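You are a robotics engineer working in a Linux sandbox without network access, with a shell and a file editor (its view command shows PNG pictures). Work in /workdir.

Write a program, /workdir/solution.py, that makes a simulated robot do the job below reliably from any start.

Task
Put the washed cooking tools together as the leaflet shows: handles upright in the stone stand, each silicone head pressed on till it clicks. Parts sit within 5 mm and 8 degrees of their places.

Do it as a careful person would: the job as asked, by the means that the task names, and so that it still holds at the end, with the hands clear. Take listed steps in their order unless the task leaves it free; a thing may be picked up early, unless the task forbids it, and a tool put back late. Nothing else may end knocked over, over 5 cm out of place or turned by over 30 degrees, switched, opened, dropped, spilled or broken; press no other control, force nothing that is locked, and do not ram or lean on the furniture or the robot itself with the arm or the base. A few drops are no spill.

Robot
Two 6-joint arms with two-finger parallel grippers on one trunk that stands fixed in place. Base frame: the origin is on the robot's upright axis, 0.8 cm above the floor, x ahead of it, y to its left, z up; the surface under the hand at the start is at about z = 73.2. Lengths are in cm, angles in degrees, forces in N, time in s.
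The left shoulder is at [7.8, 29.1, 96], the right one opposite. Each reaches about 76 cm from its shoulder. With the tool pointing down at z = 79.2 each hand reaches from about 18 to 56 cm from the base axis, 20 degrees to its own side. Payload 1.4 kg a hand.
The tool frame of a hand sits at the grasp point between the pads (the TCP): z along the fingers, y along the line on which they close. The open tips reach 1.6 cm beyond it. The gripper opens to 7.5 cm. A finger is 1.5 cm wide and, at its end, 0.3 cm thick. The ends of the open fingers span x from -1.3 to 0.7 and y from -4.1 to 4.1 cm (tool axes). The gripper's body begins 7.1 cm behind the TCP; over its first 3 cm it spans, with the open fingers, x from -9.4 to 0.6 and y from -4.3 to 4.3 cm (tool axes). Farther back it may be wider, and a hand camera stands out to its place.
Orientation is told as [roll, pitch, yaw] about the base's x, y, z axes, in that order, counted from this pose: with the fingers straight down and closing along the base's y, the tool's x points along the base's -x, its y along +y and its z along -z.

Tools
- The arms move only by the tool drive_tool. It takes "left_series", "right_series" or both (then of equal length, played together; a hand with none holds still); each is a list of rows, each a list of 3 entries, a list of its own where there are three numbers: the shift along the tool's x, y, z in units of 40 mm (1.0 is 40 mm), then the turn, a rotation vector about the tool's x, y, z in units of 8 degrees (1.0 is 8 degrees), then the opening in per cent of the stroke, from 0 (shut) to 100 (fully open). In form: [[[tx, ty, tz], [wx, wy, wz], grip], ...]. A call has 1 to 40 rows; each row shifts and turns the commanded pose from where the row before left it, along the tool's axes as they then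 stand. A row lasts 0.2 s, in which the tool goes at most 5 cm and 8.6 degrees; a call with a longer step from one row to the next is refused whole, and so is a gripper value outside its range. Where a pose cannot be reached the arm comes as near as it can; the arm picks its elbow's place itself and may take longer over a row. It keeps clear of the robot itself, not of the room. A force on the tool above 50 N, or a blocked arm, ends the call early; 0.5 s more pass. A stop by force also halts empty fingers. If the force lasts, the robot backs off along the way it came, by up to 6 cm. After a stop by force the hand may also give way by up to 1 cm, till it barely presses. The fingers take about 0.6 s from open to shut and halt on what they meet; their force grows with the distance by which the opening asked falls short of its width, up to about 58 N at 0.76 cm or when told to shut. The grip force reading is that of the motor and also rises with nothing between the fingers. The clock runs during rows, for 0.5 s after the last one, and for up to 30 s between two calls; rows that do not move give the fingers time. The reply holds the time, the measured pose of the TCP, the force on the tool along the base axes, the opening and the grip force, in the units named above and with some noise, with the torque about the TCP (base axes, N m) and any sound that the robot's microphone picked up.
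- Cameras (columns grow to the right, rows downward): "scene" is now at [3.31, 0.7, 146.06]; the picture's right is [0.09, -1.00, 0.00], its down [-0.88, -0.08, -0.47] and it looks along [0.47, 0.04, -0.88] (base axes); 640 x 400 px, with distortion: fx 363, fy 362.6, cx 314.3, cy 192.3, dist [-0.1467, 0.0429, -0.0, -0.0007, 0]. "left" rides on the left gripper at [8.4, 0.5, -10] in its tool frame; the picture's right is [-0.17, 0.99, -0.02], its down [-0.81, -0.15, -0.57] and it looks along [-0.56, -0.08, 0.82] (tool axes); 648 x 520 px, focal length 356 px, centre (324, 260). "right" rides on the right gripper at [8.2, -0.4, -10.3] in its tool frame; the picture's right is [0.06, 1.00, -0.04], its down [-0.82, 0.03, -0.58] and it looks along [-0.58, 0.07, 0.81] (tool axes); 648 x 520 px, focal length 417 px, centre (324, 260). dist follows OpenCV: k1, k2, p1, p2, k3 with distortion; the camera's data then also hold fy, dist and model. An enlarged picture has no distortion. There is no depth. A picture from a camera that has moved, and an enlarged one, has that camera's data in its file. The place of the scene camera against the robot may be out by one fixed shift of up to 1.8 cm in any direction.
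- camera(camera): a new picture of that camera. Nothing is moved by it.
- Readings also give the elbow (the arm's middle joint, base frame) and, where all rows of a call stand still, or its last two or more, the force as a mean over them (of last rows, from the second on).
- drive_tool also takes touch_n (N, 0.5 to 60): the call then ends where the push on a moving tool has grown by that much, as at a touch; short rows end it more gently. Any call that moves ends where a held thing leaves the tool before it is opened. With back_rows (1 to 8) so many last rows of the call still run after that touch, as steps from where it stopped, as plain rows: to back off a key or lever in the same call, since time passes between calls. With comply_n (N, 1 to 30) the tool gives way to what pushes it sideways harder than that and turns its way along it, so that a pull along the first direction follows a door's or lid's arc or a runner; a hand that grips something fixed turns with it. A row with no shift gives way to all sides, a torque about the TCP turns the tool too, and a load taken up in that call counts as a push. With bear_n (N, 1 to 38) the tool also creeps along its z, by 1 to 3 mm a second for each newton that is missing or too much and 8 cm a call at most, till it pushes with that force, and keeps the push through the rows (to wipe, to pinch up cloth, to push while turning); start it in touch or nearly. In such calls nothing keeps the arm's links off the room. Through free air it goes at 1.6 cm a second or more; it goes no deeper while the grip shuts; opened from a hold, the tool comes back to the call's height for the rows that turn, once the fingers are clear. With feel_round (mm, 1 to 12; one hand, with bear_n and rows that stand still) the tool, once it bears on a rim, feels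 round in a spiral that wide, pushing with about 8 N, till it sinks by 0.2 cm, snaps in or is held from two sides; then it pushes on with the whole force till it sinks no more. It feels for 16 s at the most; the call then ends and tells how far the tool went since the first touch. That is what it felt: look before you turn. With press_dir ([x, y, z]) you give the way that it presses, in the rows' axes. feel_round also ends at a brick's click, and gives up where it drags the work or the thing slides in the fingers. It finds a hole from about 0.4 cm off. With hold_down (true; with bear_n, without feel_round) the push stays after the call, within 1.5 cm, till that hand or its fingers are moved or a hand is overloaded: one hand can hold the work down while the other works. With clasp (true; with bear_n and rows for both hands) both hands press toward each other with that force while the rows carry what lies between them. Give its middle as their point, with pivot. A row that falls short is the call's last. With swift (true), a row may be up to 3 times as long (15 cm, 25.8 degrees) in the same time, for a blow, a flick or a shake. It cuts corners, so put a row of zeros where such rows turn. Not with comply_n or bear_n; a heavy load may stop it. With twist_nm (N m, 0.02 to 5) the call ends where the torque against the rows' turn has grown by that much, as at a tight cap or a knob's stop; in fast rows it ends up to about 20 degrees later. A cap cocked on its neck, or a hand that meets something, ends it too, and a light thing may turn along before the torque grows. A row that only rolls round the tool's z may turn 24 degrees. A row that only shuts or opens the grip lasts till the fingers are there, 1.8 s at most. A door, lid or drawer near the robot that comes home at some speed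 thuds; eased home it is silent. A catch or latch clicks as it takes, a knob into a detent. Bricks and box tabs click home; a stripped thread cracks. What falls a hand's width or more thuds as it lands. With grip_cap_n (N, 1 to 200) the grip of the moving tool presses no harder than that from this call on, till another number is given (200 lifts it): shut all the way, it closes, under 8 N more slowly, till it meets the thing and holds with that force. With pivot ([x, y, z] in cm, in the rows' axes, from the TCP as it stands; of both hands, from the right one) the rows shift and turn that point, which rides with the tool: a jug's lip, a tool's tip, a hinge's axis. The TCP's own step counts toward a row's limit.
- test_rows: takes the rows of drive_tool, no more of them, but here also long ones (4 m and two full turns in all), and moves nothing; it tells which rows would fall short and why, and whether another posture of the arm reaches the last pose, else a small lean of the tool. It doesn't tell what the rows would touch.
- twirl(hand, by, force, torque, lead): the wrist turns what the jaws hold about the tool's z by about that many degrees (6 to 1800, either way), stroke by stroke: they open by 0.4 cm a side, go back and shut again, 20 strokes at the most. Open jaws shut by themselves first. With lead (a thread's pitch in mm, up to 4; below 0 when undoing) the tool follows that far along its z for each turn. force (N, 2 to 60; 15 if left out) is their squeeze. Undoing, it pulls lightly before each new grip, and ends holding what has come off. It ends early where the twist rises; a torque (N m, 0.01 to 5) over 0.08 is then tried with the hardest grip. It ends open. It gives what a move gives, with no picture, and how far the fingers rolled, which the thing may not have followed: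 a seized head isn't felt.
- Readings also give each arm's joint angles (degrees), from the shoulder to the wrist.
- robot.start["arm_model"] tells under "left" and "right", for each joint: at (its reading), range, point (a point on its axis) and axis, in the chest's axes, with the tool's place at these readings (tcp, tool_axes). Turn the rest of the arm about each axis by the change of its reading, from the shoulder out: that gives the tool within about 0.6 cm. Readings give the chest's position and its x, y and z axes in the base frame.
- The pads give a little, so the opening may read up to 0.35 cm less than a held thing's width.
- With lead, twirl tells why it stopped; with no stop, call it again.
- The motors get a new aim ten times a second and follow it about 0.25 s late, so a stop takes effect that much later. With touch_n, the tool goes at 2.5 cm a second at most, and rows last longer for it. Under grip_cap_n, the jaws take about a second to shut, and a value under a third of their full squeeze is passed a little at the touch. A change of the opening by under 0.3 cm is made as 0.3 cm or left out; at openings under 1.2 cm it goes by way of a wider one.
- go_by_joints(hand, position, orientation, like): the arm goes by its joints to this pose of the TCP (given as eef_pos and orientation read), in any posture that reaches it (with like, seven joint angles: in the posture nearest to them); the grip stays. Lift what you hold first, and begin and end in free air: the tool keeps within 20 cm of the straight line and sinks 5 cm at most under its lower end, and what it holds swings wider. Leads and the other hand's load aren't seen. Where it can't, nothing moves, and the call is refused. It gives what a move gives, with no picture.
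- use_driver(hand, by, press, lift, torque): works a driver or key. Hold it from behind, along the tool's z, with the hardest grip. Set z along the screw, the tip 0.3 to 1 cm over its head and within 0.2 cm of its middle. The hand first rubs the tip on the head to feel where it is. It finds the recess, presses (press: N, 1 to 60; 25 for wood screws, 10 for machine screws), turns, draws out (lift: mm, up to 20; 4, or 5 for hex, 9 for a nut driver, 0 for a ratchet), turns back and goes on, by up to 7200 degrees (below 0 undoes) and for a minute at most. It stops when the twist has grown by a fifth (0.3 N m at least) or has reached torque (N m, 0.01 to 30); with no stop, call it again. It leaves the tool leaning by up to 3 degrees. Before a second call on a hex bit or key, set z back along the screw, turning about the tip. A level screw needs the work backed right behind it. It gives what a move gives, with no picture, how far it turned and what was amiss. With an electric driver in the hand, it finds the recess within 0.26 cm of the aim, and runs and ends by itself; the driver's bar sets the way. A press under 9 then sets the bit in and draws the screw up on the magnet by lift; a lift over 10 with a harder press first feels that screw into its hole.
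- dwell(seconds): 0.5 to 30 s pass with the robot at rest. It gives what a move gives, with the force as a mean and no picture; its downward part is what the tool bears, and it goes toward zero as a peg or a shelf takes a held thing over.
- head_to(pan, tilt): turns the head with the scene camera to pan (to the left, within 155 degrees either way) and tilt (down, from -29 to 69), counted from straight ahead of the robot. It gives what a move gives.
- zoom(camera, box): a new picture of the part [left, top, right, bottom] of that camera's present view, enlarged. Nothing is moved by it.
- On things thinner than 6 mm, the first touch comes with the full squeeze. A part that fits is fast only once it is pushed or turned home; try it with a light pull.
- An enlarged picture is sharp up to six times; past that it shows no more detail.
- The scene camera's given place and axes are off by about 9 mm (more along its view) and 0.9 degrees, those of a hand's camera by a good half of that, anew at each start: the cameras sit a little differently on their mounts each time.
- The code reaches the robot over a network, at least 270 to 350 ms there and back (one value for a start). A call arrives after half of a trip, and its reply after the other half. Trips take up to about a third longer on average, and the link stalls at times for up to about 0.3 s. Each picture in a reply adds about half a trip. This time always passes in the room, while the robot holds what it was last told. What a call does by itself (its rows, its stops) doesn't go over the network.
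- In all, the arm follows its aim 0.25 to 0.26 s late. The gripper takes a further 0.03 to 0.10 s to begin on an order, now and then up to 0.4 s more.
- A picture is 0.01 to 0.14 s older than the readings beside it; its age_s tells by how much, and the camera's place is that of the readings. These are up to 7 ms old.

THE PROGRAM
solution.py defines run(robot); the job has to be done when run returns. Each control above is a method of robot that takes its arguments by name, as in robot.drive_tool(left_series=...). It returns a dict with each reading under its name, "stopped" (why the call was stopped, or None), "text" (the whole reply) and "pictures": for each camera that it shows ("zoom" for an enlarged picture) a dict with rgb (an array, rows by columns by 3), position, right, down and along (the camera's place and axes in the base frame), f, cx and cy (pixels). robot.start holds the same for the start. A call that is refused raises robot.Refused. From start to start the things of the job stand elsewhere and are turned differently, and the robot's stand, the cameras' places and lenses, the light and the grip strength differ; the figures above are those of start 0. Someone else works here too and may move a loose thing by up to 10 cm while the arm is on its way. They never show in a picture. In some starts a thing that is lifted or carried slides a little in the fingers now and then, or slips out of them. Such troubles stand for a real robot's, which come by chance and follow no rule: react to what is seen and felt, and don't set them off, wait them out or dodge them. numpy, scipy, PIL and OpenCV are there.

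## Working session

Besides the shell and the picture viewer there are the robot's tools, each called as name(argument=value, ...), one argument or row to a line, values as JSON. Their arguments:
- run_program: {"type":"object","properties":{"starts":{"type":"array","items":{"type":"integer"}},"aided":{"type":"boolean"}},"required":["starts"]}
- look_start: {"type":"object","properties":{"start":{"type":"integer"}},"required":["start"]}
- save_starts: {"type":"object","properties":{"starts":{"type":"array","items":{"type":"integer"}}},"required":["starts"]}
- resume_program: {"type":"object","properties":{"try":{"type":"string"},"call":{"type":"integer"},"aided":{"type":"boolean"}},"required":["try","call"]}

Start 0 reads:
time_s: 0.0
left_eef_pos: [29.11, 16.32, 98.7]
left_orientation: [-0.3, 0.1, -0.2]
left_contact_force: [-0.7, -0.6, -0.2]
left_moment: [0.0, -0.01, 0.0]
left_gripper_width: 7.49
left_gripper_force: 0.0
left_joint angles: [26.3, 7.6, 0.0, 94.9, 77.4, 89.7, 26.1]
left_elbow: [10.91, 27.6, 122.19]
right_eef_pos: [31.5, -11.03, 99.29]
right_orientation: [0.5, 0.0, 0.3]
right_contact_force: [-0.3, -0.1, -0.5]
right_moment: [0.01, -0.03, 0.02]
right_gripper_width: 7.49
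right_gripper_force: 0.0
right_joint angles: [32.2, 18.0, 0.0, 80.7, 81.0, 89.6, 32.0]
right_elbow: [14.59, -24.62, 121.12]
chest position: [-0.01, 0.01, 95.99]
chest axes: [[1.0, 0.0, 0.0], [0.0, 1.0, 0.0], [0.0, 0.0, 1.0]]
head pan, tilt: [5.1, 61.6]
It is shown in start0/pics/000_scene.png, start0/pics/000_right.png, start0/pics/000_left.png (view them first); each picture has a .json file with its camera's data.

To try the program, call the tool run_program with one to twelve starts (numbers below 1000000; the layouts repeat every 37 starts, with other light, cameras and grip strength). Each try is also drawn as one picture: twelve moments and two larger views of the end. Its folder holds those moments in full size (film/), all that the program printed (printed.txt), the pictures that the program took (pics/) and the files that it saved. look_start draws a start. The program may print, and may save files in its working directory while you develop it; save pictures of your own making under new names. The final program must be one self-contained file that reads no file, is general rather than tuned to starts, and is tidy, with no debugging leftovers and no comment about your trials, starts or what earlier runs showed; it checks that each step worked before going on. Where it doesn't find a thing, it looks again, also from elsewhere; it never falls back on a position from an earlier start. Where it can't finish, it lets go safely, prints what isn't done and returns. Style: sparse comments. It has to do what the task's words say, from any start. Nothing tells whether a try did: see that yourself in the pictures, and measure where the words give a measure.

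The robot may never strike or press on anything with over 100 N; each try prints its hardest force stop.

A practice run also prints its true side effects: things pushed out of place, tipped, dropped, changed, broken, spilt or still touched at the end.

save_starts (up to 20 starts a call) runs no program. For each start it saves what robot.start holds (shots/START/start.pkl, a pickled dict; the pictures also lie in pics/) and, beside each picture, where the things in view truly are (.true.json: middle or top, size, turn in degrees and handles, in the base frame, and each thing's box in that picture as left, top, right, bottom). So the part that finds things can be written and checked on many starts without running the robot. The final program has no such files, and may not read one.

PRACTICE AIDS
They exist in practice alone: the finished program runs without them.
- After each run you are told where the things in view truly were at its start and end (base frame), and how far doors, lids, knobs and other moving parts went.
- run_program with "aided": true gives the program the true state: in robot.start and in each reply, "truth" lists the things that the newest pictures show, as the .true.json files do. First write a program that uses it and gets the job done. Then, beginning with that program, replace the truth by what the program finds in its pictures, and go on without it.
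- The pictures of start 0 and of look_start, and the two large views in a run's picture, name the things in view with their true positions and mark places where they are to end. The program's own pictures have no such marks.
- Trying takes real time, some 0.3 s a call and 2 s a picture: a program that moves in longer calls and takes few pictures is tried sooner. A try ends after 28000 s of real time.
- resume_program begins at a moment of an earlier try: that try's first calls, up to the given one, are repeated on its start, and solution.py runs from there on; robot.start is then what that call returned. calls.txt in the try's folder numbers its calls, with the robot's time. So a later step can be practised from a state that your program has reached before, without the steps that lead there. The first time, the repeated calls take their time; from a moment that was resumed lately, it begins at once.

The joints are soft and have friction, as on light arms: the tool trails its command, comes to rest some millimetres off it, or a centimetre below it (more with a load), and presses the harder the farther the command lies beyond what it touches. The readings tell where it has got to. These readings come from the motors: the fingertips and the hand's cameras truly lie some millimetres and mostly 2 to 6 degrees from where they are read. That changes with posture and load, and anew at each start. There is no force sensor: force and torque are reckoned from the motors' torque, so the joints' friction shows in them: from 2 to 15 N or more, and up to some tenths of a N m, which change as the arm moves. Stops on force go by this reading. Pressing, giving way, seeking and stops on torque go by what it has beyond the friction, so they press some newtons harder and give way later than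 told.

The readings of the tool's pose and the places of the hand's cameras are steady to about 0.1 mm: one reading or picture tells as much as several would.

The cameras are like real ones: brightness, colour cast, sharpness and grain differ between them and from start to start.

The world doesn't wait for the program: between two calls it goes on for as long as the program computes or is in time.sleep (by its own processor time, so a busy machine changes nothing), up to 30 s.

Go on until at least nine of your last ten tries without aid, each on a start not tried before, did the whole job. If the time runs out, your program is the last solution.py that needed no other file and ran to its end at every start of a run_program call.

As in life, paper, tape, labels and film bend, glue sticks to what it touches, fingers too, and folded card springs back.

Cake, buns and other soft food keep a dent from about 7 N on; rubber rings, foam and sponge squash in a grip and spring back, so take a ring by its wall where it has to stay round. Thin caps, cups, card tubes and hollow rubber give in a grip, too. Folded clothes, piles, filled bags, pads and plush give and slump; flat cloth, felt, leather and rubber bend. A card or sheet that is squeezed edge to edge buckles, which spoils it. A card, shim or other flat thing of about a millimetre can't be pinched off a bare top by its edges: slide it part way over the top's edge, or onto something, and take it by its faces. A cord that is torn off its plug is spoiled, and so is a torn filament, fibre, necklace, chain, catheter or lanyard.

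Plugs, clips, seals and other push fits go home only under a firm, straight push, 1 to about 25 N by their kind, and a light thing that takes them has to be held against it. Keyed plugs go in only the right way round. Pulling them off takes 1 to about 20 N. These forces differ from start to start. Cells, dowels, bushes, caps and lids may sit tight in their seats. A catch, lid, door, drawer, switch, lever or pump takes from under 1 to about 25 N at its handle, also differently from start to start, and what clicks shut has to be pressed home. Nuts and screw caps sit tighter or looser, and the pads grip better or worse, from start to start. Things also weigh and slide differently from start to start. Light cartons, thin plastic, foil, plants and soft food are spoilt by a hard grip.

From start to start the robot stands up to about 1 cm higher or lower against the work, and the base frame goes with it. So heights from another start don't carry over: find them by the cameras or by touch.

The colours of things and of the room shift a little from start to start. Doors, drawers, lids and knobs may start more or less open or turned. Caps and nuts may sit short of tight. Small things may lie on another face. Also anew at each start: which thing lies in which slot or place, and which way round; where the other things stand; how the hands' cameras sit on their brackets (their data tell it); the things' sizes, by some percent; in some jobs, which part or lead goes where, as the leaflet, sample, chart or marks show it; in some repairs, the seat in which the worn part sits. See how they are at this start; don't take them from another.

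```bash
cd /workdir; ls -laR . | head -50; for f in start0/pics/*.json; do echo $f; cat $f; echo; done; nproc; free -g; python3 -V
```

```text
.:
total 16
drwxr-xr-x  4 agent agent 4096 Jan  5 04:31 .
drwxr-xr-x 22 root  root  4096 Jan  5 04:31 ..
drwxr-xr-x  2 agent agent 4096 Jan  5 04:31 pics
drwxr-xr-x  3 agent agent 4096 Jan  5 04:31 start0

./pics:
total 8
drwxr-xr-x 2 agent agent 4096 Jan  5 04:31 .
drwxr-xr-x 4 agent agent 4096 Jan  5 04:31 ..

./start0:
total 12
drwxr-xr-x 3 agent agent 4096 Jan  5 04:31 .
drwxr-xr-x 4 agent agent 4096 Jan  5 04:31 ..
drwxr-xr-x 2 agent agent 4096 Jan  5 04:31 pics

./start0/pics:
total 1280
drwxr-xr-x 2 agent agent   4096 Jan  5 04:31 .
drwxr-xr-x 3 agent agent   4096 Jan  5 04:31 ..
-rw-r--r-- 1 agent agent    195 Jan  1  1970 000_left.json
-rw-r--r-- 1 agent agent 517696 Jan  1  1970 000_left.png
-rw-r--r-- 1 agent agent    194 Jan  1  1970 000_right.json
-rw-r--r-- 1 agent agent 411594 Jan  1  1970 000_right.png
-rw-r--r-- 1 agent agent    266 Jan  1  1970 000_scene.json
-rw-r--r-- 1 agent agent 353936 Jan  1  1970 000_scene.png
start0/pics/000_left.json
{"position": [20.61, 17.0, 108.76], "right": [0.1732, 0.9848, 0.0135], "down": [0.8106, -0.1503, 0.566], "along": [0.5595, -0.0871, -0.8243], "f": 355.5, "cx": 324.0, "cy": 260.0, "age_s": 0.032}
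start0/pics/000_right.json
{"position": [23.36, -11.5, 109.61], "right": [-0.0666, 0.9967, 0.0461], "down": [0.8148, 0.0277, 0.579], "along": [0.5759, 0.0761, -0.814], "f": 416.9, "cx": 324.0, "cy": 260.0, "age_s": 0.025}
start0/pics/000_scene.json
{"position": [3.31, 0.7, 146.06], "right": [0.0889, -0.996, 0.0], "down": [-0.8765, -0.0782, -0.475], "along": [0.4732, 0.0422, -0.88], "f": 363.0, "cx": 314.3, "cy": 192.3, "fy": 362.6, "dist": [-0.1467, 0.0429, -0.0, -0.0007, 0], "model": "radial", "age_s": 0.045}
2
               total        used        free      shared  buff/cache   available
Mem:               3           0           3           0           0           3
Swap:              0           0           0
Python 3.13.15
```

View /workdir/start0/pics/000_scene.png

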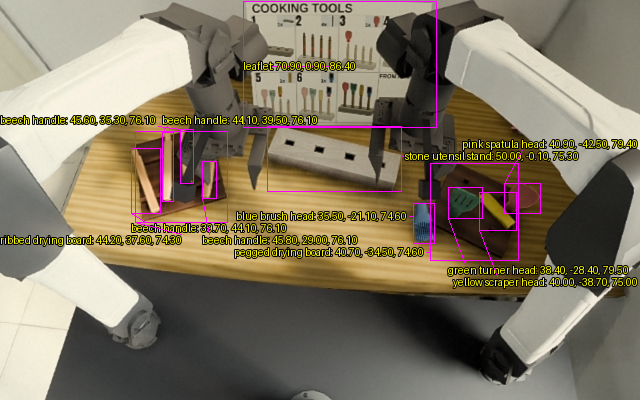

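View /workdir/start0/pics/000_right.png

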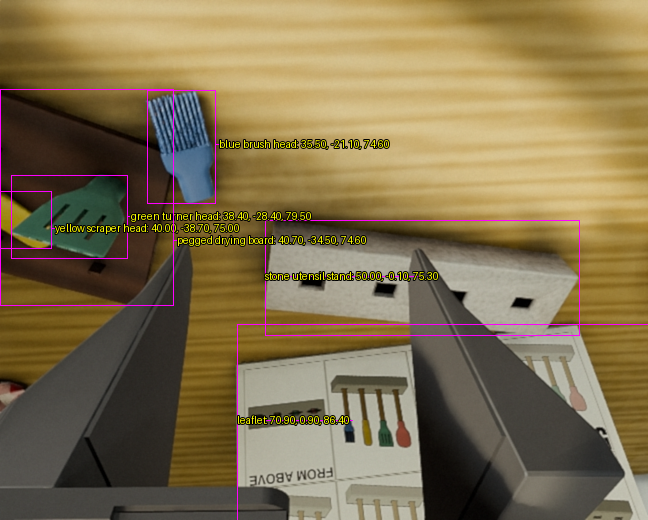

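View /workdir/start0/pics/000_left.png

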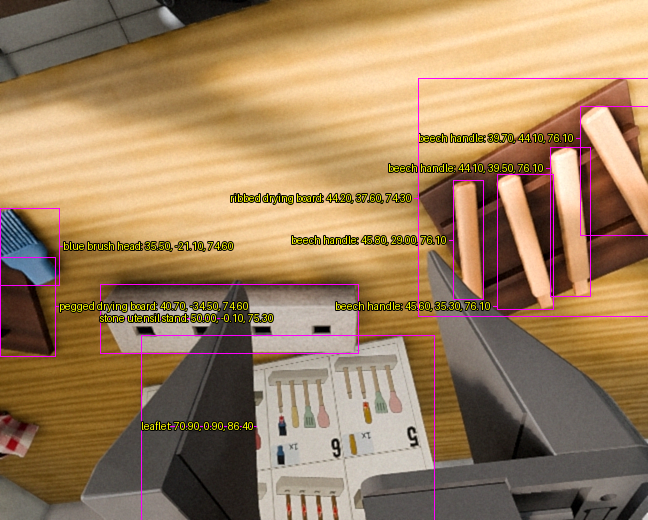

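save_starts(
  starts=[0,1,2,3,4,5,6,7,8,9,10,11,12,13,14,15,16,17,18,19],
)

```text
shots/0: start.pkl, pics/000_scene.true.json, pics/000_right.true.json, pics/000_left.true.json
shots/1: start.pkl, pics/000_scene.true.json, pics/000_right.true.json, pics/000_left.true.json
shots/2: start.pkl, pics/000_scene.true.json, pics/000_right.true.json, pics/000_left.true.json
shots/3: start.pkl, pics/000_scene.true.json, pics/000_right.true.json, pics/000_left.true.json
shots/4: start.pkl, pics/000_scene.true.json, pics/000_right.true.json, pics/000_left.true.json
shots/5: start.pkl, pics/000_scene.true.json, pics/000_right.true.json, pics/000_left.true.json
shots/6: start.pkl, pics/000_scene.true.json, pics/000_right.true.json, pics/000_left.true.json
shots/7: start.pkl, pics/000_scene.true.json, pics/000_right.true.json, pics/000_left.true.json
shots/8: start.pkl, pics/000_scene.true.json, pics/000_right.true.json, pics/000_left.true.json
shots/9: start.pkl, pics/000_scene.true.json, pics/000_right.true.json, pics/000_left.true.json
shots/10: start.pkl, pics/000_scene.true.json, pics/000_right.true.json, pics/000_left.true.json
shots/11: start.pkl, pics/000_scene.true.json, pics/000_right.true.json, pics/000_left.true.json
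shots/12: start.pkl, pics/000_scene.true.json, pics/000_right.true.json, pics/000_left.true.json
shots/13: start.pkl, pics/000_scene.true.json, pics/000_right.true.json, pics/000_left.true.json
shots/14: start.pkl, pics/000_scene.true.json, pics/000_right.true.json, pics/000_left.true.json
shots/15: start.pkl, pics/000_scene.true.json, pics/000_right.true.json, pics/000_left.true.json
shots/16: start.pkl, pics/000_scene.true.json, pics/000_right.true.json, pics/000_left.true.json
shots/17: start.pkl, pics/000_scene.true.json, pics/000_right.true.json, pics/000_left.true.json
shots/18: start.pkl, pics/000_scene.true.json, pics/000_right.true.json, pics/000_left.true.json
shots/19: start.pkl, pics/000_scene.true.json, pics/000_right.true.json, pics/000_left.true.json
```

look_start(
  start=1,
)

```text
time_s: 0.0
left_eef_pos: [33.98, 20.07, 97.78]
left_orientation: [-0.4, -0.1, -0.2]
left_contact_force: [-0.5, -0.4, 0.1]
left_moment: [-0.02, 0.0, 0.03]
left_gripper_width: 7.49
left_gripper_force: 0.1
left_joint angles: [16.9, 14.4, 0.0, 88.7, 76.7, 89.6, 16.7]
left_elbow: [14.2, 27.51, 121.6]
right_eef_pos: [26.98, -45.39, 101.64]
right_orientation: [-0.5, 0.0, -0.4]
right_contact_force: [-0.2, -0.2, -1.0]
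right_moment: [-0.01, -0.01, -0.01]
right_gripper_width: 7.49
right_gripper_force: 0.1
right_joint angles: [-31.0, 5.7, 0.0, 90.3, 83.8, 90.4, -30.7]
right_elbow: [10.0, -32.4, 122.29]
chest position: [0.01, -0.0, 96.0]
chest axes: [[1.0, 0.0, 0.0], [0.0, 1.0, 0.0], [0.0, 0.0, 1.0]]
head pan, tilt: [3.9, 58.2]
pictures: runs/002_start1/pics/000_scene.png, runs/002_start1/pics/000_right.png, runs/002_start1/pics/000_left.png
```

```bash
cd /workdir; ls shots/0/pics; cat shots/0/pics/000_scene.true.json; echo; python3 -c "
import pickle
d=pickle.load(open('shots/0/start.pkl','rb'))
for k,v in d.items():
    if k=='pictures':
        for c,p in v.items(): print(c,{a:(b if a!='rgb' else b.shape) for a,b in p.items()})
    else: print(k,repr(v))
"; python3 -c "import cv2,scipy,numpy;print(cv2.__version__,scipy.__version__,numpy.__version__)"; pip list 2>/dev/null
```

```text
000_left.json
000_left.png
000_left.true.json
000_right.json
000_right.png
000_right.true.json
000_scene.json
000_scene.png
000_scene.true.json
{"time_s": 0.0, "things": [{"name": "stone utensil stand", "centre": [50.0, -0.1, 75.3], "size": [30.8, 8.2, 4.3], "yaw": -101.0, "tilt": 0, "foot_top_z": [73.2, 77.5], "box": [267, 126, 401, 191]}, {"name": "beech handle", "centre": [39.7, 44.1, 76.1], "size": [1.9, 1.2, 19.3], "yaw": -56.0, "tilt": 90, "foot_top_z": [75.5, 76.7], "box": [131, 148, 160, 213]}, {"name": "beech handle", "centre": [44.1, 39.5, 76.1], "size": [1.9, 1.2, 19.3], "yaw": -74.0, "tilt": 90, "foot_top_z": [75.5, 76.7], "box": [162, 132, 173, 201]}, {"name": "beech handle", "centre": [45.6, 35.3, 76.1], "size": [1.9, 1.2, 19.3], "yaw": -71.0, "tilt": 90, "foot_top_z": [75.5, 76.7], "box": [180, 129, 193, 183]}, {"name": "beech handle", "centre": [45.8, 29.0, 76.1], "size": [1.9, 1.2, 19.3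], "yaw": -84.0, "tilt": 90, "foot_top_z": [75.5, 76.7], "box": [202, 161, 216, 198]}, {"name": "pink spatula head", "centre": [40.9, -42.5, 79.4], "size": [6.0, 1.6, 10.1], "yaw": 56.0, "tilt": 0, "foot_top_z": [74.4, 84.5], "box": [504, 183, 540, 213]}, {"name": "green turner head", "centre": [38.4, -28.4, 79.5], "size": [6.0, 1.6, 10.1], "yaw": -114.0, "tilt": 0, "foot_top_z": [74.4, 84.6], "box": [448, 187, 482, 218]}, {"name": "yellow scraper head", "centre": [40.0, -38.7, 75.0], "size": [3.4, 1.6, 10.0], "yaw": 124.0, "tilt": 96, "foot_top_z": [73.7, 76.3], "box": [479, 192, 516, 230]}, {"name": "blue brush head", "centre": [35.5, -21.1, 74.6], "size": [4.3, 1.6, 8.9], "yaw": -86.0, "tilt": 90, "foot_top_z": [72.8, 76.3], "box": [413, 203, 434, 243]}, {"name": "pegged drying board", "centre": [40.7, -34.5, 74.6], "size": [18.5, 18.5, 2.9], "yaw": -114.0, "tilt": 0, "foot_top_z": [73.2, 76.1], "box": [430, 163, 518, 260]}, {"name": "ribbed drying board", "centre": [44.2, 37.6, 74.3], "size": [20.0, 22.3, 2.3], "yaw": -67.0, "tilt": 0, "foot_top_z": [73.2, 75.5], "box": [135, 131, 227, 222]}, {"name": "leaflet", "centre": [70.9, 0.9, 86.4], "size": [42.0, 19.3, 26.5], "yaw": -84.0, "tilt": 0, "foot_top_z": [73.2, 99.7], "box": [243, 1, 436, 127]}]}
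stopped None
text 'time_s: 0.0\nleft_eef_pos: [29.11, 16.32, 98.7]\nleft_orientation: [-0.3, 0.1, -0.2]\nleft_contact_force: [-0.7, -0.6, -0.2]\nleft_moment: [0.0, -0.01, 0.0]\nleft_gripper_width: 7.49\nleft_gripper_force: 0.0\nleft_joint angles: [26.3, 7.6, 0.0, 94.9, 77.4, 89.7, 26.1]\nleft_elbow: [10.91, 27.6, 122.19]\nright_eef_pos: [31.5, -11.03, 99.29]\nright_orientation: [0.5, 0.0, 0.3]\nright_contact_force: [-0.3, -0.1, -0.5]\nright_moment: [0.01, -0.03, 0.02]\nright_gripper_width: 7.49\nright_gripper_force: 0.0\nright_joint angles: [32.2, 18.0, 0.0, 80.7, 81.0, 89.6, 32.0]\nright_elbow: [14.59, -24.62, 121.12]\nchest position: [-0.01, 0.01, 95.99]\nchest axes: [[1.0, 0.0, 0.0], [0.0, 1.0, 0.0], [0.0, 0.0, 1.0]]\nhead pan, tilt: [5.1, 61.6]'
time_s 0.0
left_eef_pos [29.11, 16.32, 98.7]
left_orientation [-0.3, 0.1, -0.2]
left_contact_force [-0.7, -0.6, -0.2]
left_moment [0.0, -0.01, 0.0]
left_gripper_width 7.49
left_gripper_force 0.0
left_joint angles [26.3, 7.6, 0.0, 94.9, 77.4, 89.7, 26.1]
left_elbow [10.91, 27.6, 122.19]
right_eef_pos [31.5, -11.03, 99.29]
right_orientation [0.5, 0.0, 0.3]
right_contact_force [-0.3, -0.1, -0.5]
right_moment [0.01, -0.03, 0.02]
right_gripper_width 7.49
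right_gripper_force 0.0
right_joint angles [32.2, 18.0, 0.0, 80.7, 81.0, 89.6, 32.0]
right_elbow [14.59, -24.62, 121.12]
chest position [-0.01, 0.01, 95.99]
chest axes [[1.0, 0.0, 0.0], [0.0, 1.0, 0.0], [0.0, 0.0, 1.0]]
head pan, tilt [5.1, 61.6]
scene {'position': array([  3.31,   0.7 , 146.06]), 'right': array([ 0.0889, -0.996 ,  0.    ]), 'down': array([-0.8765, -0.0782, -0.475 ]), 'along': array([ 0.4732,  0.0422, -0.88  ]), 'f': 363.0, 'cx': 314.3, 'cy': 192.3, 'fy': 362.6, 'dist': array([-0.1467,  0.0429, -0.    , -0.0007,  0.    ]), 'model': 'radial', 'age_s': 0.045, 'rgb': (400, 640, 3)}
right {'position': array([ 23.36, -11.5 , 109.61]), 'right': array([-0.0666,  0.9967,  0.0461]), 'down': array([0.8148, 0.0277, 0.579 ]), 'along': array([ 0.5759,  0.0761, -0.814 ]), 'f': 416.9, 'cx': 324.0, 'cy': 260.0, 'age_s': 0.025, 'rgb': (520, 648, 3)}
left {'position': array([ 20.61,  17.  , 108.76]), 'right': array([0.1732, 0.9848, 0.0135]), 'down': array([ 0.8106, -0.1503,  0.566 ]), 'along': array([ 0.5595, -0.0871, -0.8243]), 'f': 355.5, 'cx': 324.0, 'cy': 260.0, 'age_s': 0.032, 'rgb': (520, 648, 3)}
arm_model {'left': {'at': [26.32, 7.57, 0.0, 94.92, 77.43, 89.71, 26.11], 'range': [[-148.0, 173.0], [-88.0, 118.0], [0.0, 0.0], [2.0, 175.0], [-88.0, 88.0], [2.0, 178.0], [-118.0, 118.0]], 'point': [[6.0, 30.0, -4.09], [7.79, 29.11, 0.0], [7.79, 29.11, 0.0], [10.91, 27.57, 26.17], [33.51, 16.39, 26.73], [37.06, 14.64, 19.34], [33.52, 16.37, 15.8]], 'axis': [[0.0, 0.0, -1.0], [0.4433, 0.8964, 0.0], [0.0, 0.0, 0.0], [0.4433, 0.8964, 0.0], [0.4433, 0.8964, 0.0], [0.8964, -0.4433, 0.0015], [0.001, 0.0052, 1.0]], 'slides': [False, False, False, False, False, False, False], 'tcp': [29.11, 16.32, 2.71], 'tool_axes': [[-1.0, 0.0036, 0.0009], [0.0036, 1.0, -0.0052], [-0.001, -0.0052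, -1.0]]}, 'right': {'at': [32.23, 18.04, 0.0, 80.67, 81.03, 89.61, 31.96], 'range': [[-148.0, 173.0], [-88.0, 118.0], [0.0, 0.0], [2.0, 175.0], [-88.0, 88.0], [2.0, 178.0], [-118.0, 118.0]], 'point': [[6.0, -30.0, -4.09], [7.69, -28.93, 0.0], [7.69, -28.93, 0.0], [14.61, -24.57, 25.1], [35.86, -11.17, 27.32], [39.23, -9.05, 19.94], [35.89, -11.13, 16.39]], 'axis': [[0.0, 0.0, 1.0], [-0.5333, 0.8459, 0.0], [0.0, 0.0, 0.0], [-0.5333, 0.8459, 0.0], [-0.5333, 0.8459, 0.0], [-0.8459, -0.5333, -0.0045], [0.0001, 0.0082, -1.0]], 'slides': [False, False, False, False, False, False, False], 'tcp': [31.49, -11.04, 3.29], 'tool_axes': [[-1.0, -0.0047, -0.0001], [-0.0047, 1.0, 0.0082], [0.0001, 0.0082, -1.0]]}}
4.12.0 1.16.1 2.3.5
```

View /workdir/runs/002_start1/pics/000_scene.png

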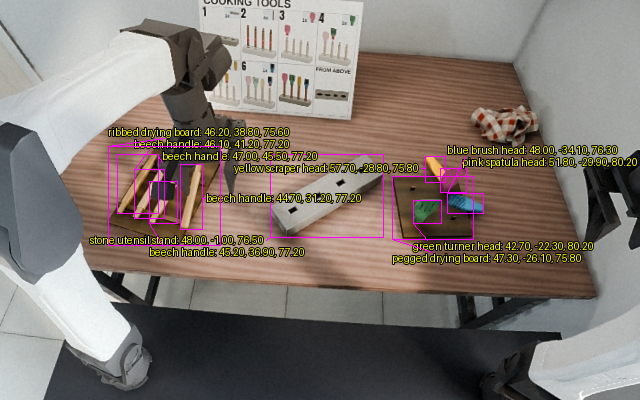

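```bash
cd /workdir; mkdir -p dev view; cat > dev/tab.py <<'E'
import json,glob,pickle,sys
for s in range(20):
    th={}
    for c in ['scene','left','right']:
        for t in json.load(open(f'shots/{s}/pics/000_{c}.true.json'))['things']:
            th[(t['name'],tuple(t['centre']))]=t
    d=pickle.load(open(f'shots/{s}/start.pkl','rb'))
    print('==',s,d['left_eef_pos'],d['right_eef_pos'],d['head pan, tilt'],[round(d['pictures'][c]['f']) for c in ['scene','left','right']])
    for k,t in sorted(th.items()):
        print('  ',t['name'][:14].ljust(14),t['centre'],t['size'],t['yaw'],t['tilt'],t['foot_top_z'],{a:b for a,b in t.items() if a not in('name','centre','size','yaw','tilt','foot_top_z','box')} or '')
E
python3 dev/tab.py | head -150
python3 - <<'E'
import cv2,numpy as np
for k in range(2):
    ims=[cv2.imread(f'/workdir/shots/{s}/pics/000_scene.png') for s in range(k*9+2,k*9+11)]
    cv2.imwrite(f'/workdir/view/m{k}.png',np.vstack([np.hstack(ims[i*3:i*3+3]) for i in range(3)]))
E
```

```text
== 0 [29.11, 16.32, 98.7] [31.5, -11.03, 99.29] [5.1, 61.6] [363, 356, 417]
   beech handle   [39.7, 44.1, 76.1] [1.9, 1.2, 19.3] -56.0 90 [75.5, 76.7] 
   beech handle   [44.1, 39.5, 76.1] [1.9, 1.2, 19.3] -74.0 90 [75.5, 76.7] 
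   beech handle   [45.6, 35.3, 76.1] [1.9, 1.2, 19.3] -71.0 90 [75.5, 76.7] 
   beech handle   [45.8, 29.0, 76.1] [1.9, 1.2, 19.3] -84.0 90 [75.5, 76.7] 
   blue brush hea [35.5, -21.1, 74.6] [4.3, 1.6, 8.9] -86.0 90 [72.8, 76.3] 
   green turner h [38.4, -28.4, 79.5] [6.0, 1.6, 10.1] -114.0 0 [74.4, 84.6] 
   leaflet        [70.9, 0.9, 86.4] [42.0, 19.3, 26.5] -84.0 0 [73.2, 99.7] 
   pegged drying  [40.7, -34.5, 74.6] [18.5, 18.5, 2.9] -114.0 0 [73.2, 76.1] 
   pink spatula h [40.9, -42.5, 79.4] [6.0, 1.6, 10.1] 56.0 0 [74.4, 84.5] 
   ribbed drying  [44.2, 37.6, 74.3] [20.0, 22.3, 2.3] -67.0 0 [73.2, 75.5] 
   stone utensil  [50.0, -0.1, 75.3] [30.8, 8.2, 4.3] -101.0 0 [73.2, 77.5] 
   yellow scraper [40.0, -38.7, 75.0] [3.4, 1.6, 10.0] 124.0 96 [73.7, 76.3] 
== 1 [33.98, 20.07, 97.78] [26.98, -45.39, 101.64] [3.9, 58.2] [352, 357, 371]
   beech handle   [44.7, 31.2, 77.2] [1.7, 1.1, 17.5] -88.0 90 [76.7, 77.8] 
   beech handle   [45.2, 36.9, 77.2] [1.7, 1.1, 17.5] 78.0 90 [76.7, 77.8] 
   beech handle   [46.1, 41.2, 77.2] [1.7, 1.1, 17.5] 78.0 90 [76.7, 77.8] 
   beech handle   [47.0, 45.5, 77.2] [1.7, 1.1, 17.5] 78.0 90 [76.7, 77.8] 
   blue brush hea [48.0, -34.1, 76.3] [3.9, 1.4, 8.1] 164.0 90 [75.4, 77.2] 
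   green turner h [42.7, -22.3, 80.2] [5.4, 1.4, 9.1] -85.0 0 [75.6, 84.9] 
   pegged drying  [47.3, -26.1, 75.8] [16.7, 16.7, 2.6] -85.0 0 [74.5, 77.1] 
   pink spatula h [51.8, -29.9, 80.2] [5.4, 1.4, 9.1] 95.0 0 [75.6, 84.7] 
   ribbed drying  [46.2, 38.8, 75.6] [19.1, 23.7, 2.2] -102.0 0 [74.5, 76.7] 
   stone utensil  [48.0, -1.0, 76.5] [27.8, 7.4, 3.9] -52.0 0 [74.5, 78.4] 
   yellow scraper [57.7, -28.8, 75.8] [3.1, 1.4, 9.0] -67.0 83 [74.5, 77.0] 
== 2 [29.74, 15.43, 96.96] [31.45, -11.19, 96.99] [10.7, 61.2] [372, 351, 356]
   beech handle   [43.2, 27.0, 76.3] [1.9, 1.2, 19.0] -98.0 90 [75.7, 76.9] 
   beech handle   [44.1, 31.9, 76.3] [1.9, 1.2, 19.0] -92.0 90 [75.7, 76.9] 
   beech handle   [44.5, 37.2, 76.3] [1.9, 1.2, 19.0] -96.0 90 [75.7, 76.9] 
   beech handle   [46.1, 42.5, 76.3] [1.9, 1.2, 19.0] -93.0 90 [75.7, 76.9] 
   blue brush hea [46.6, -30.2, 75.5] [4.2, 1.5, 8.8] 177.0 92 [74.5, 76.5] 
   green turner h [38.8, -24.0, 79.7] [5.9, 1.5, 9.9] -65.0 0 [74.7, 84.8] 
   pegged drying  [44.8, -26.3, 74.9] [18.2, 18.2, 2.8] -65.0 0 [73.5, 76.3] 
   pink spatula h [52.0, -27.2, 79.7] [5.9, 1.5, 9.9] 118.0 0 [74.7, 84.6] 
   ribbed drying  [44.6, 34.8, 74.6] [20.5, 23.6, 2.2] -96.0 0 [73.5, 75.7] 
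   stone utensil  [42.8, 6.5, 75.6] [30.3, 8.1, 4.2] 171.0 0 [73.5, 77.8] 
   yellow scraper [45.9, -17.0, 75.3] [3.3, 1.5, 9.8] 92.0 96 [74.0, 76.6] 
== 3 [34.53, 19.34, 97.61] [28.01, -43.12, 100.71] [10.4, 62.0] [319, 375, 420]
   beech handle   [45.5, 44.1, 77.0] [1.9, 1.2, 18.8] -72.0 90 [76.4, 77.6] 
   beech handle   [48.0, 40.0, 77.0] [1.9, 1.2, 18.8] -69.0 90 [76.4, 77.6] 
   beech handle   [50.6, 35.1, 77.0] [1.9, 1.2, 18.8] -64.0 90 [76.4, 77.6] 
   beech handle   [51.5, 31.1, 77.0] [1.9, 1.2, 18.8] -62.0 90 [76.4, 77.6] 
   blue brush hea [57.5, -27.1, 75.5] [4.2, 1.5, 8.7] -154.0 90 [73.8, 77.2] 
   green turner h [38.8, -19.3, 80.4] [5.8, 1.5, 9.8] -68.0 0 [75.4, 85.3] 
   pegged drying  [44.7, -21.8, 75.6] [18.0, 18.0, 2.8] -68.0 0 [74.2, 77.0] 
   pink spatula h [52.4, -22.1, 80.3] [5.8, 1.5, 9.8] 115.0 0 [75.4, 85.2] 
   ribbed drying  [48.8, 37.0, 75.3] [18.9, 21.8, 2.2] -62.0 0 [74.2, 76.4] 
   stone utensil  [44.3, 7.9, 76.3] [30.0, 8.0, 4.2] 25.0 0 [74.2, 78.4] 
   yellow scraper [43.6, -11.9, 75.9] [3.3, 1.5, 9.7] -104.0 98 [74.4, 77.3] 
== 4 [33.06, 21.8, 97.82] [29.63, -40.52, 97.6] [19.2, 59.0] [349, 412, 411]
   beech handle   [44.3, 37.5, 77.1] [2.0, 1.2, 19.6] -108.0 90 [76.5, 77.7] 
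   beech handle   [48.4, 41.8, 77.1] [2.0, 1.2, 19.6] -112.0 90 [76.5, 77.7] 
   beech handle   [49.7, 47.5, 77.1] [2.0, 1.2, 19.6] -111.0 90 [76.5, 77.7] 
   beech handle   [51.5, 52.4, 77.1] [2.0, 1.2, 19.6] -103.0 90 [76.5, 77.7] 
   blue brush hea [39.3, -16.8, 76.2] [4.4, 1.6, 9.1] -127.0 95 [75.0, 77.5] 
   green turner h [44.8, -15.0, 80.7] [6.0, 1.6, 10.2] -127.0 0 [75.6, 85.9] 
   pegged drying  [45.7, -21.5, 75.8] [18.7, 18.7, 2.9] -127.0 0 [74.3, 77.2] 
   pink spatula h [46.6, -28.1, 80.7] [6.0, 1.6, 10.2] 55.0 0 [75.6, 85.8] 
   ribbed drying  [48.1, 45.8, 75.4] [20.6, 21.3, 2.2] -110.0 0 [74.3, 76.5] 
   stone utensil  [48.3, 9.3, 76.5] [31.2, 8.3, 4.4] -35.0 0 [74.3, 78.7] 
   yellow scraper [44.1, -24.8, 76.2] [3.4, 1.6, 10.1] -43.0 96 [74.9, 77.4] 
== 5 [19.19, 52.8, 97.22] [30.5, -38.14, 97.04] [19.4, 64.9] [292, 438, 368]
   beech handle   [41.7, 52.8, 76.4] [1.8, 1.1, 17.8] -105.0 92 [75.6, 77.2] 
   beech handle   [43.5, 41.2, 76.5] [1.8, 1.1, 17.8] -92.0 90 [75.9, 77.0] 
   beech handle   [43.7, 47.0, 76.5] [1.8, 1.1, 17.8] -99.0 90 [75.9, 77.0] 
   beech handle   [46.3, 56.3, 76.5] [1.8, 1.1, 17.8] -96.0 90 [75.9, 77.0] 
   blue brush hea [37.4, -16.6, 75.1] [4.0, 1.4, 8.2] 99.0 80 [73.8, 76.5] 
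   green turner h [42.8, -11.3, 79.6] [5.5, 1.4, 9.3] -93.0 0 [74.9, 84.3] 
   pegged drying  [46.9, -15.8, 75.1] [17.0, 17.0, 2.6] -93.0 0 [73.8, 76.4] 
   pink spatula h [52.8, -18.2, 79.6] [5.5, 1.4, 9.3] 89.0 0 [74.9, 84.2] 
   ribbed drying  [44.6, 50.2, 74.9] [21.0, 22.1, 2.1] -101.0 0 [73.8, 75.9] 
   stone utensil  [43.9, 14.2, 75.8] [28.4, 7.6, 4.0] 171.0 0 [73.8, 77.8] 
   yellow scraper [47.5, -11.2, 75.5] [3.1, 1.4, 9.2] -39.0 96 [74.3, 76.6] 
== 6 [34.5, 30.58, 97.15] [29.92, -39.82, 96.95] [9.1, 60.2] [323, 376, 394]
   beech handle   [45.1, 50.0, 76.7] [1.8, 1.2, 18.3] -88.0 90 [76.1, 77.3] 
   beech handle   [45.9, 46.4, 76.7] [1.8, 1.2, 18.3] 98.0 90 [76.1, 77.3] 
   beech handle   [46.6, 41.6, 76.7] [1.8, 1.2, 18.3] 98.0 90 [76.1, 77.3] 
   beech handle   [47.4, 35.8, 76.7] [1.8, 1.2, 18.3] 90.0 90 [76.1, 77.3] 
   blue brush hea [36.7, -17.9, 75.3] [4.1, 1.5, 8.5] 155.0 82 [73.8, 76.9] 
   green turner h [40.2, -12.5, 79.8] [5.7, 1.5, 9.6] -76.0 0 [74.9, 84.6] 
   leaflet        [73.6, 22.2, 87.0] [42.0, 19.3, 26.5] -86.0 0 [73.8, 100.3] 
   pegged drying  [45.5, -15.7, 75.1] [17.5, 17.5, 2.7] -76.0 0 [73.8, 76.5] 
   pink spatula h [52.2, -18.0, 79.7] [5.7, 1.5, 9.6] -91.0 0 [74.9, 84.5] 
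   ribbed drying  [46.7, 44.0, 74.9] [20.8, 23.6, 2.3] -82.0 0 [73.8, 76.1] 
   stone utensil  [43.6, 13.3, 75.8] [29.2, 7.8, 4.1] 74.0 0 [73.8, 77.9] 
   yellow scraper [45.2, -8.9, 75.5] [3.2, 1.5, 9.5] 13.0 96 [74.3, 76.7] 
== 7 [31.68, 10.45, 98.0] [30.98, -12.34, 98.0] [0.3, 60.7] [360, 357, 387]
   beech handle   [41.6, 29.4, 77.5] [1.8, 1.1, 18.0] 60.0 90 [77.0, 78.1] 
   beech handle   [44.8, 40.7, 77.5] [1.8, 1.1, 18.0] 74.0 90 [77.0, 78.1] 
   beech handle   [46.0, 46.0, 77.5] [1.8, 1.1, 18.0] -109.0 90 [77.0, 78.1] 
   beech handle   [46.1, 34.7, 77.5] [1.8, 1.1, 18.0] 64.0 92 [76.5, 78.4] 
   blue brush hea [26.9, -36.1, 76.5] [4.0, 1.5, 8.3] -126.0 93 [75.5, 77.4] 
   green turner h [33.7, -26.2, 80.5] [5.6, 1.5, 9.4] -113.0 0 [75.8, 85.3] 
   pegged drying  [36.0, -31.8, 76.0] [17.3, 17.3, 2.7] -113.0 0 [74.6, 77.3] 
   pink spatula h [36.6, -35.5, 80.5] [5.6, 1.5, 9.4] 54.0 0 [75.8, 85.2] 
   ribbed drying  [44.6, 38.0, 75.8] [21.2, 23.7, 2.3] -106.0 0 [74.6, 77.0] 
   stone utensil  [45.3, -2.0, 76.6] [28.8, 7.7, 4.0] 24.0 0 [74.6, 78.6] 
   yellow scraper [41.8, -25.4, 76.3] [3.2, 1.5, 9.3] -143.0 96 [75.0, 77.5] 
== 8 [30.92, 12.56, 97.13] [26.78, -45.43, 97.1] [12.7, 48.0] [301, 405, 432]
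   beech handle   [46.2, 46.4, 76.7] [1.8, 1.1, 17.9] -80.0 90 [76.1, 77.2] 
   beech handle   [47.0, 37.0, 76.7] [1.8, 1.1, 17.9] -74.0 90 [76.1, 77.2] 
   beech handle   [47.6, 41.0, 76.7] [1.8, 1.1, 17.9] -80.0 90 [76.1, 77.2] 
   beech handle   [49.5, 29.5, 76.7] [1.8, 1.1, 17.9] -91.0 90 [76.1, 77.2] 
   blue brush hea [42.8, -34.0, 75.2] [4.0, 1.4, 8.3] 29.0 86 [73.7, 76.8] 
   green turner h [45.6, -24.2, 79.6] [5.5, 1.4, 9.3] -76.0 0 [74.9, 84.3] 
   pegged drying  [50.7, -27.4, 75.1] [17.1, 17.1, 2.7] -76.0 0 [73.8, 76.4] 
   pink spatula h [55.7, -33.0, 79.6] [5.5, 1.4, 9.3] 116.0 0 [74.9, 84.2] 
   ribbed drying  [47.4, 38.2, 74.9] [21.2, 20.4, 2.4] -75.0 0 [73.8, 76.1] 
   stone utensil  [50.2, -0.3, 75.8] [28.5, 7.6, 4.0] 161.0 0 [73.8, 77.7] 
   yellow scraper [48.8, -20.7, 75.4] [3.1, 1.4, 9.2] -87.0 96 [74.3, 76.6] 
== 9 [31.8, 10.07, 97.99] [25.91, -46.53, 97.91] [15.5, 50.8] [335, 423, 375]
   beech handle   [47.7, 35.2, 77.3] [1.8, 1.1, 17.8] -55.0 90 [76.8, 77.9] 
   beech handle   [51.8, 32.4, 77.3] [1.8, 1.1, 17.8] -62.0 90 [76.8, 77.9] 
   beech handle   [53.5, 29.2, 77.3] [1.8, 1.1, 17.8] -57.0 90 [76.8, 77.9] 
   beech handle   [55.7, 26.1, 77.3] [1.8, 1.1, 17.8] -61.0 90 [76.8, 77.9] 
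   blue brush hea [52.8, -31.7, 76.5] [4.0, 1.4, 8.2] 7.0 92 [75.6, 77.5] 
   green turner h [50.2, -25.8, 80.5] [5.5, 1.4, 9.3] -100.0 0 [75.8, 85.2] 
   pegged drying  [53.7, -30.7, 76.0] [17.1, 17.1, 2.7] -100.0 0 [74.7, 77.3] 
   pink spatula h [58.4, -34.7, 80.5] [5.5, 1.4, 9.3] 78.0 0 [75.8, 85.1] 
   ribbed drying  [53.4, 30.9, 75.7] [18.7, 22.2, 2.1] -56.0 0 [74.7, 76.8] 
   stone utensil  [59.3, -2.5, 76.7] [28.4, 7.6, 4.0] 72.0 0 [74.7, 78.7] 
   yellow scraper [44.7, -22.6, 75.9] [3.1, 1.4, 9.2] -30.0 93 [74.1, 77.7] 
== 10 [29.05, 41.6, 97.61] [32.52, -22.25, 97.85] [-12.2, 53.7] [294, 356, 410]
   beech handle   [41.6, 16.6, 77.2] [1.9, 1.2, 18.8] -93.0 90 [76.6, 77.8] 
   beech handle   [42.4, 20.5, 77.2] [1.9, 1.2, 18.8] -96.0 90 [76.6, 77.8] 
   beech handle   [44.7, 26.6, 77.2] [1.9, 1.2, 18.8] -118.0 90 [76.6, 77.8] 
   beech handle   [45.8, 32.5, 77.2] [1.9, 1.2, 18.8] -115.0 90 [76.6, 77.8] 
   blue brush hea [28.5, -31.5, 75.7] [4.2, 1.5, 8.7] 4.0 90 [74.0, 77.3] 
   green turner h [34.3, -35.3, 80.6] [5.8, 1.5, 9.8] -92.0 0 [75.6, 85.5] 
   pegged drying  [38.7, -40.0, 75.8] [18.0, 18.0, 2.8] -92.0 0 [74.4, 77.2] 
   pink spatula h [40.9, -44.0, 80.5] [5.8, 1.5, 9.8] 90.0 0 [75.6, 85.4] 
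   ribbed drying  [43.5, 24.0, 75.5] [20.8, 22.5, 2.3] -107.0 0 [74.4, 76.6] 
   stone utensil  [36.8, -12.4, 76.5] [30.1, 8.0, 4.2] -78.0 0 [74.4, 78.6] 
   yellow scraper [48.9, -41.9, 75.9] [3.3, 1.5, 9.7] 86.0 104 [74.0, 77.9] 
== 11 [28.79, 42.36, 96.43] [22.87, -49.97, 100.22] [-6.6, 53.3] [354, 371, 396]
   beech handle   [58.5, 27.6, 75.8] [1.8, 1.2, 18.4] -91.0 90 [75.2, 76.4] 
   beech handle   [58.6, 23.0, 75.8] [1.8, 1.2, 18.4] 92.0 90 [75.2, 76.4] 
   beech handle   [58.8, 33.7, 75.7] [1.8, 1.2, 18.4] 111.0 92 [74.9, 76.5] 
   beech handle   [60.3, 16.7, 75.7] [1.8, 1.2, 18.4] 85.0 92 [74.9, 76.6] 
   blue brush hea [45.6, -44.4, 75.0] [4.1, 1.5, 8.5] 1.0 97 [73.8, 76.2] 
   green turner h [47.4, -31.4, 79.2] [5.7, 1.5, 9.6] -86.0 0 [74.3, 84.0] 
   pegged drying  [52.1, -35.5, 74.5] [17.6, 17.6, 2.7] -86.0 0 [73.1, 75.9] 
   pink spatula h [56.0, -41.7, 79.1] [5.7, 1.5, 9.6] 101.0 0 [74.3, 83.9] 
   ribbed drying  [59.0, 25.2, 74.2] [20.9, 23.3, 2.1] -88.0 0 [73.1, 75.2] 
   stone utensil  [52.0, -14.2, 75.2] [29.3, 7.8, 4.1] 15.0 0 [73.1, 77.2] 
   yellow scraper [51.8, -41.4, 74.8] [3.2, 1.5, 9.5] 17.0 96 [73.6, 76.1] 
== 12 [32.73, 22.02, 99.45] [29.64, -40.04, 97.13] [19.1, 63.1] [319, 405, 410]
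   beech handle   [46.5, 43.1, 76.4] [2.0, 1.3, 20.0] -81.0 90 [75.8, 77.1] 
   beech handle   [48.4, 48.2, 76.4] [2.0, 1.3, 20.0] -91.0 90 [75.8, 77.1] 
   beech handle   [49.6, 52.0, 76.4] [2.0, 1.3, 20.0] -89.0 90 [75.8, 77.1] Exception ignored on flushing sys.stdout:
BrokenPipeError: [Errno 32] Broken pipe
```

View /workdir/view/m0.png

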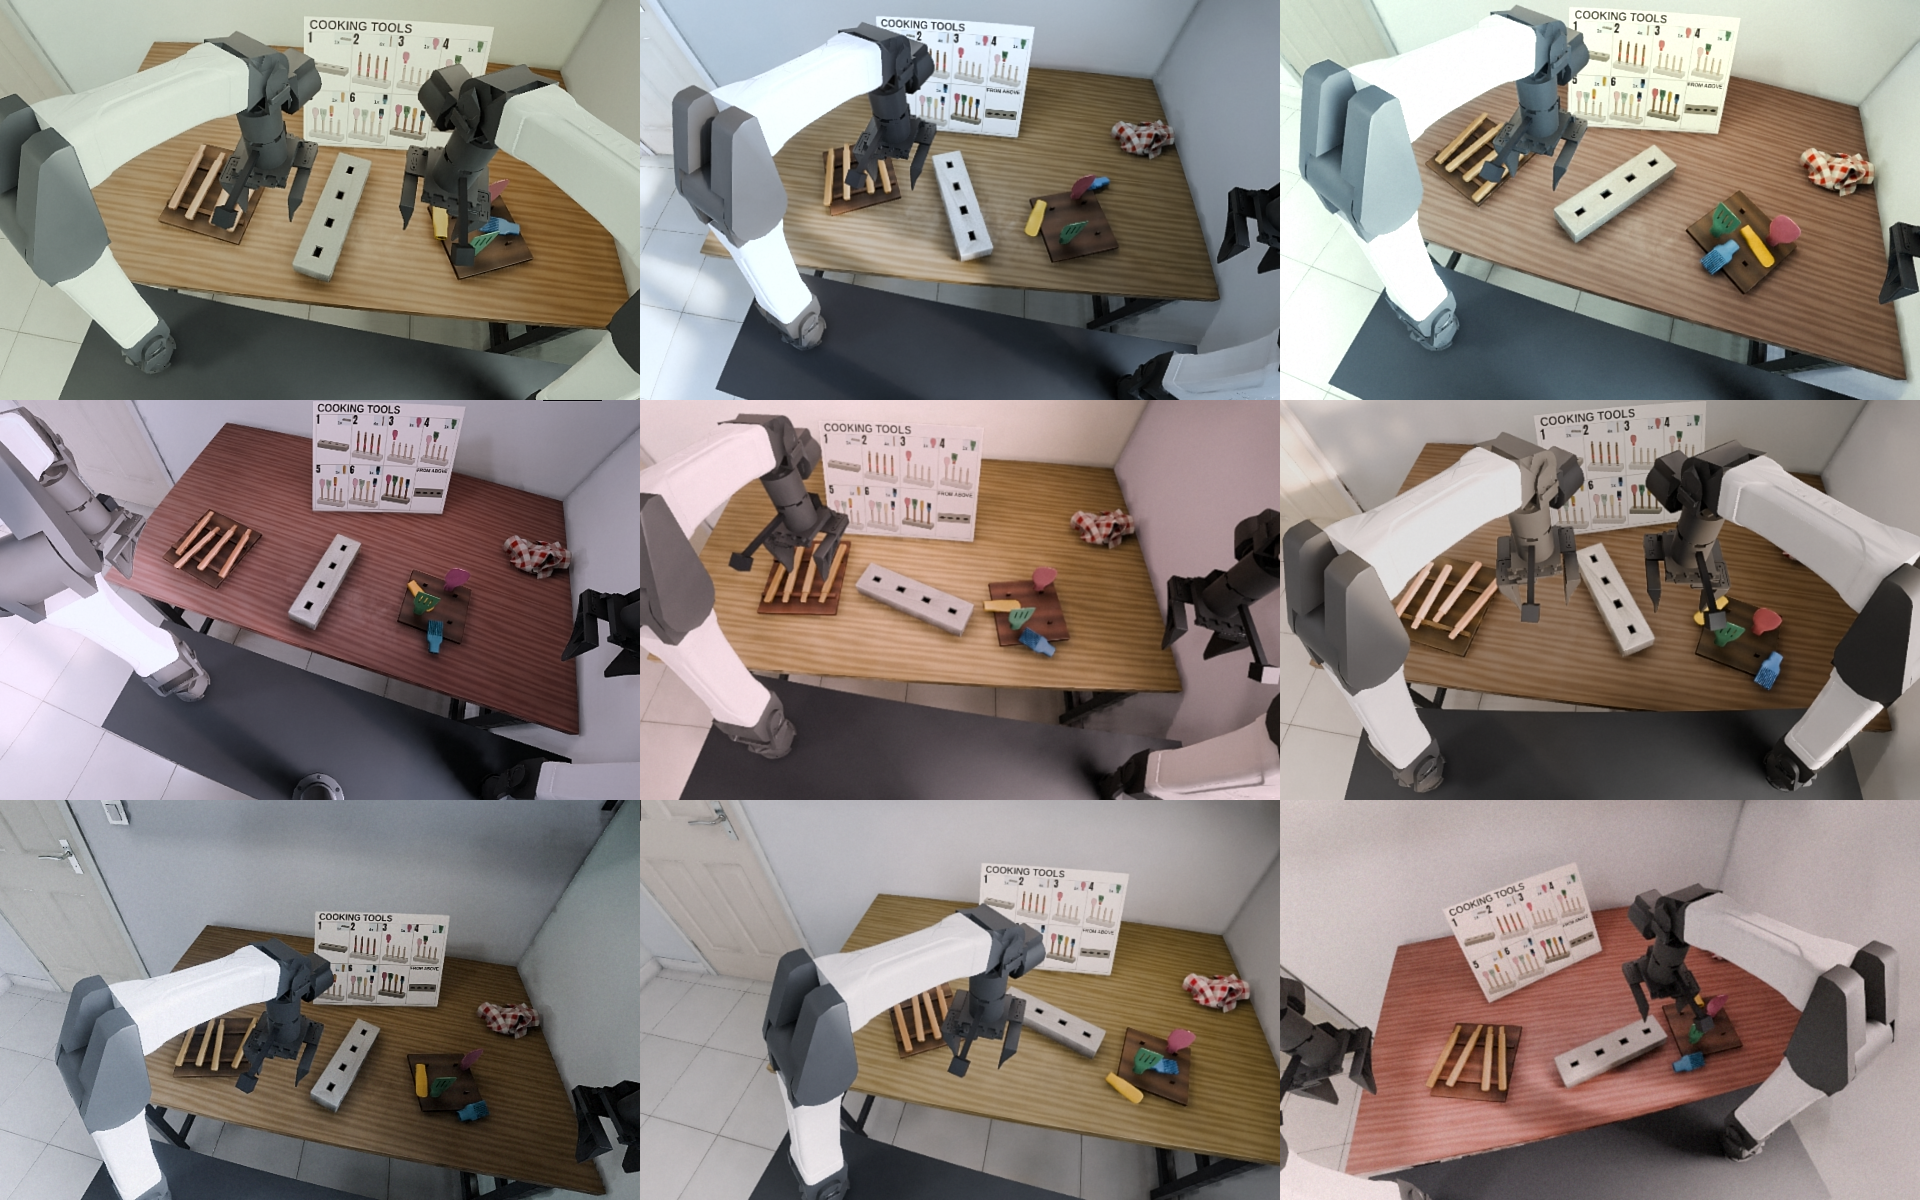

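```bash
cd /workdir; cat > solution.py <<'E'
import numpy as np, pickle, cv2
def run(robot):
    print(robot.start.keys())
    print([m for m in dir(robot) if not m.startswith('_')])
    for b in [(305,0,470,120),(310,10,390,65),(385,10,465,65),(310,60,390,115),(380,60,460,115),(160,105,270,190),(280,125,380,235),(385,160,485,260),(400,170,450,220),(410,212,460,260),(435,160,480,200),(315,135,360,180),(165,110,235,165)]:
        r=robot.zoom(camera='scene',box=list(b))
        p=r['pictures']['zoom']
        print({k:(v if k!='rgb' else v.shape) for k,v in p.items()})
    print(r['text'])
    print(r['truth'])
E
```

```text
(no output)
```

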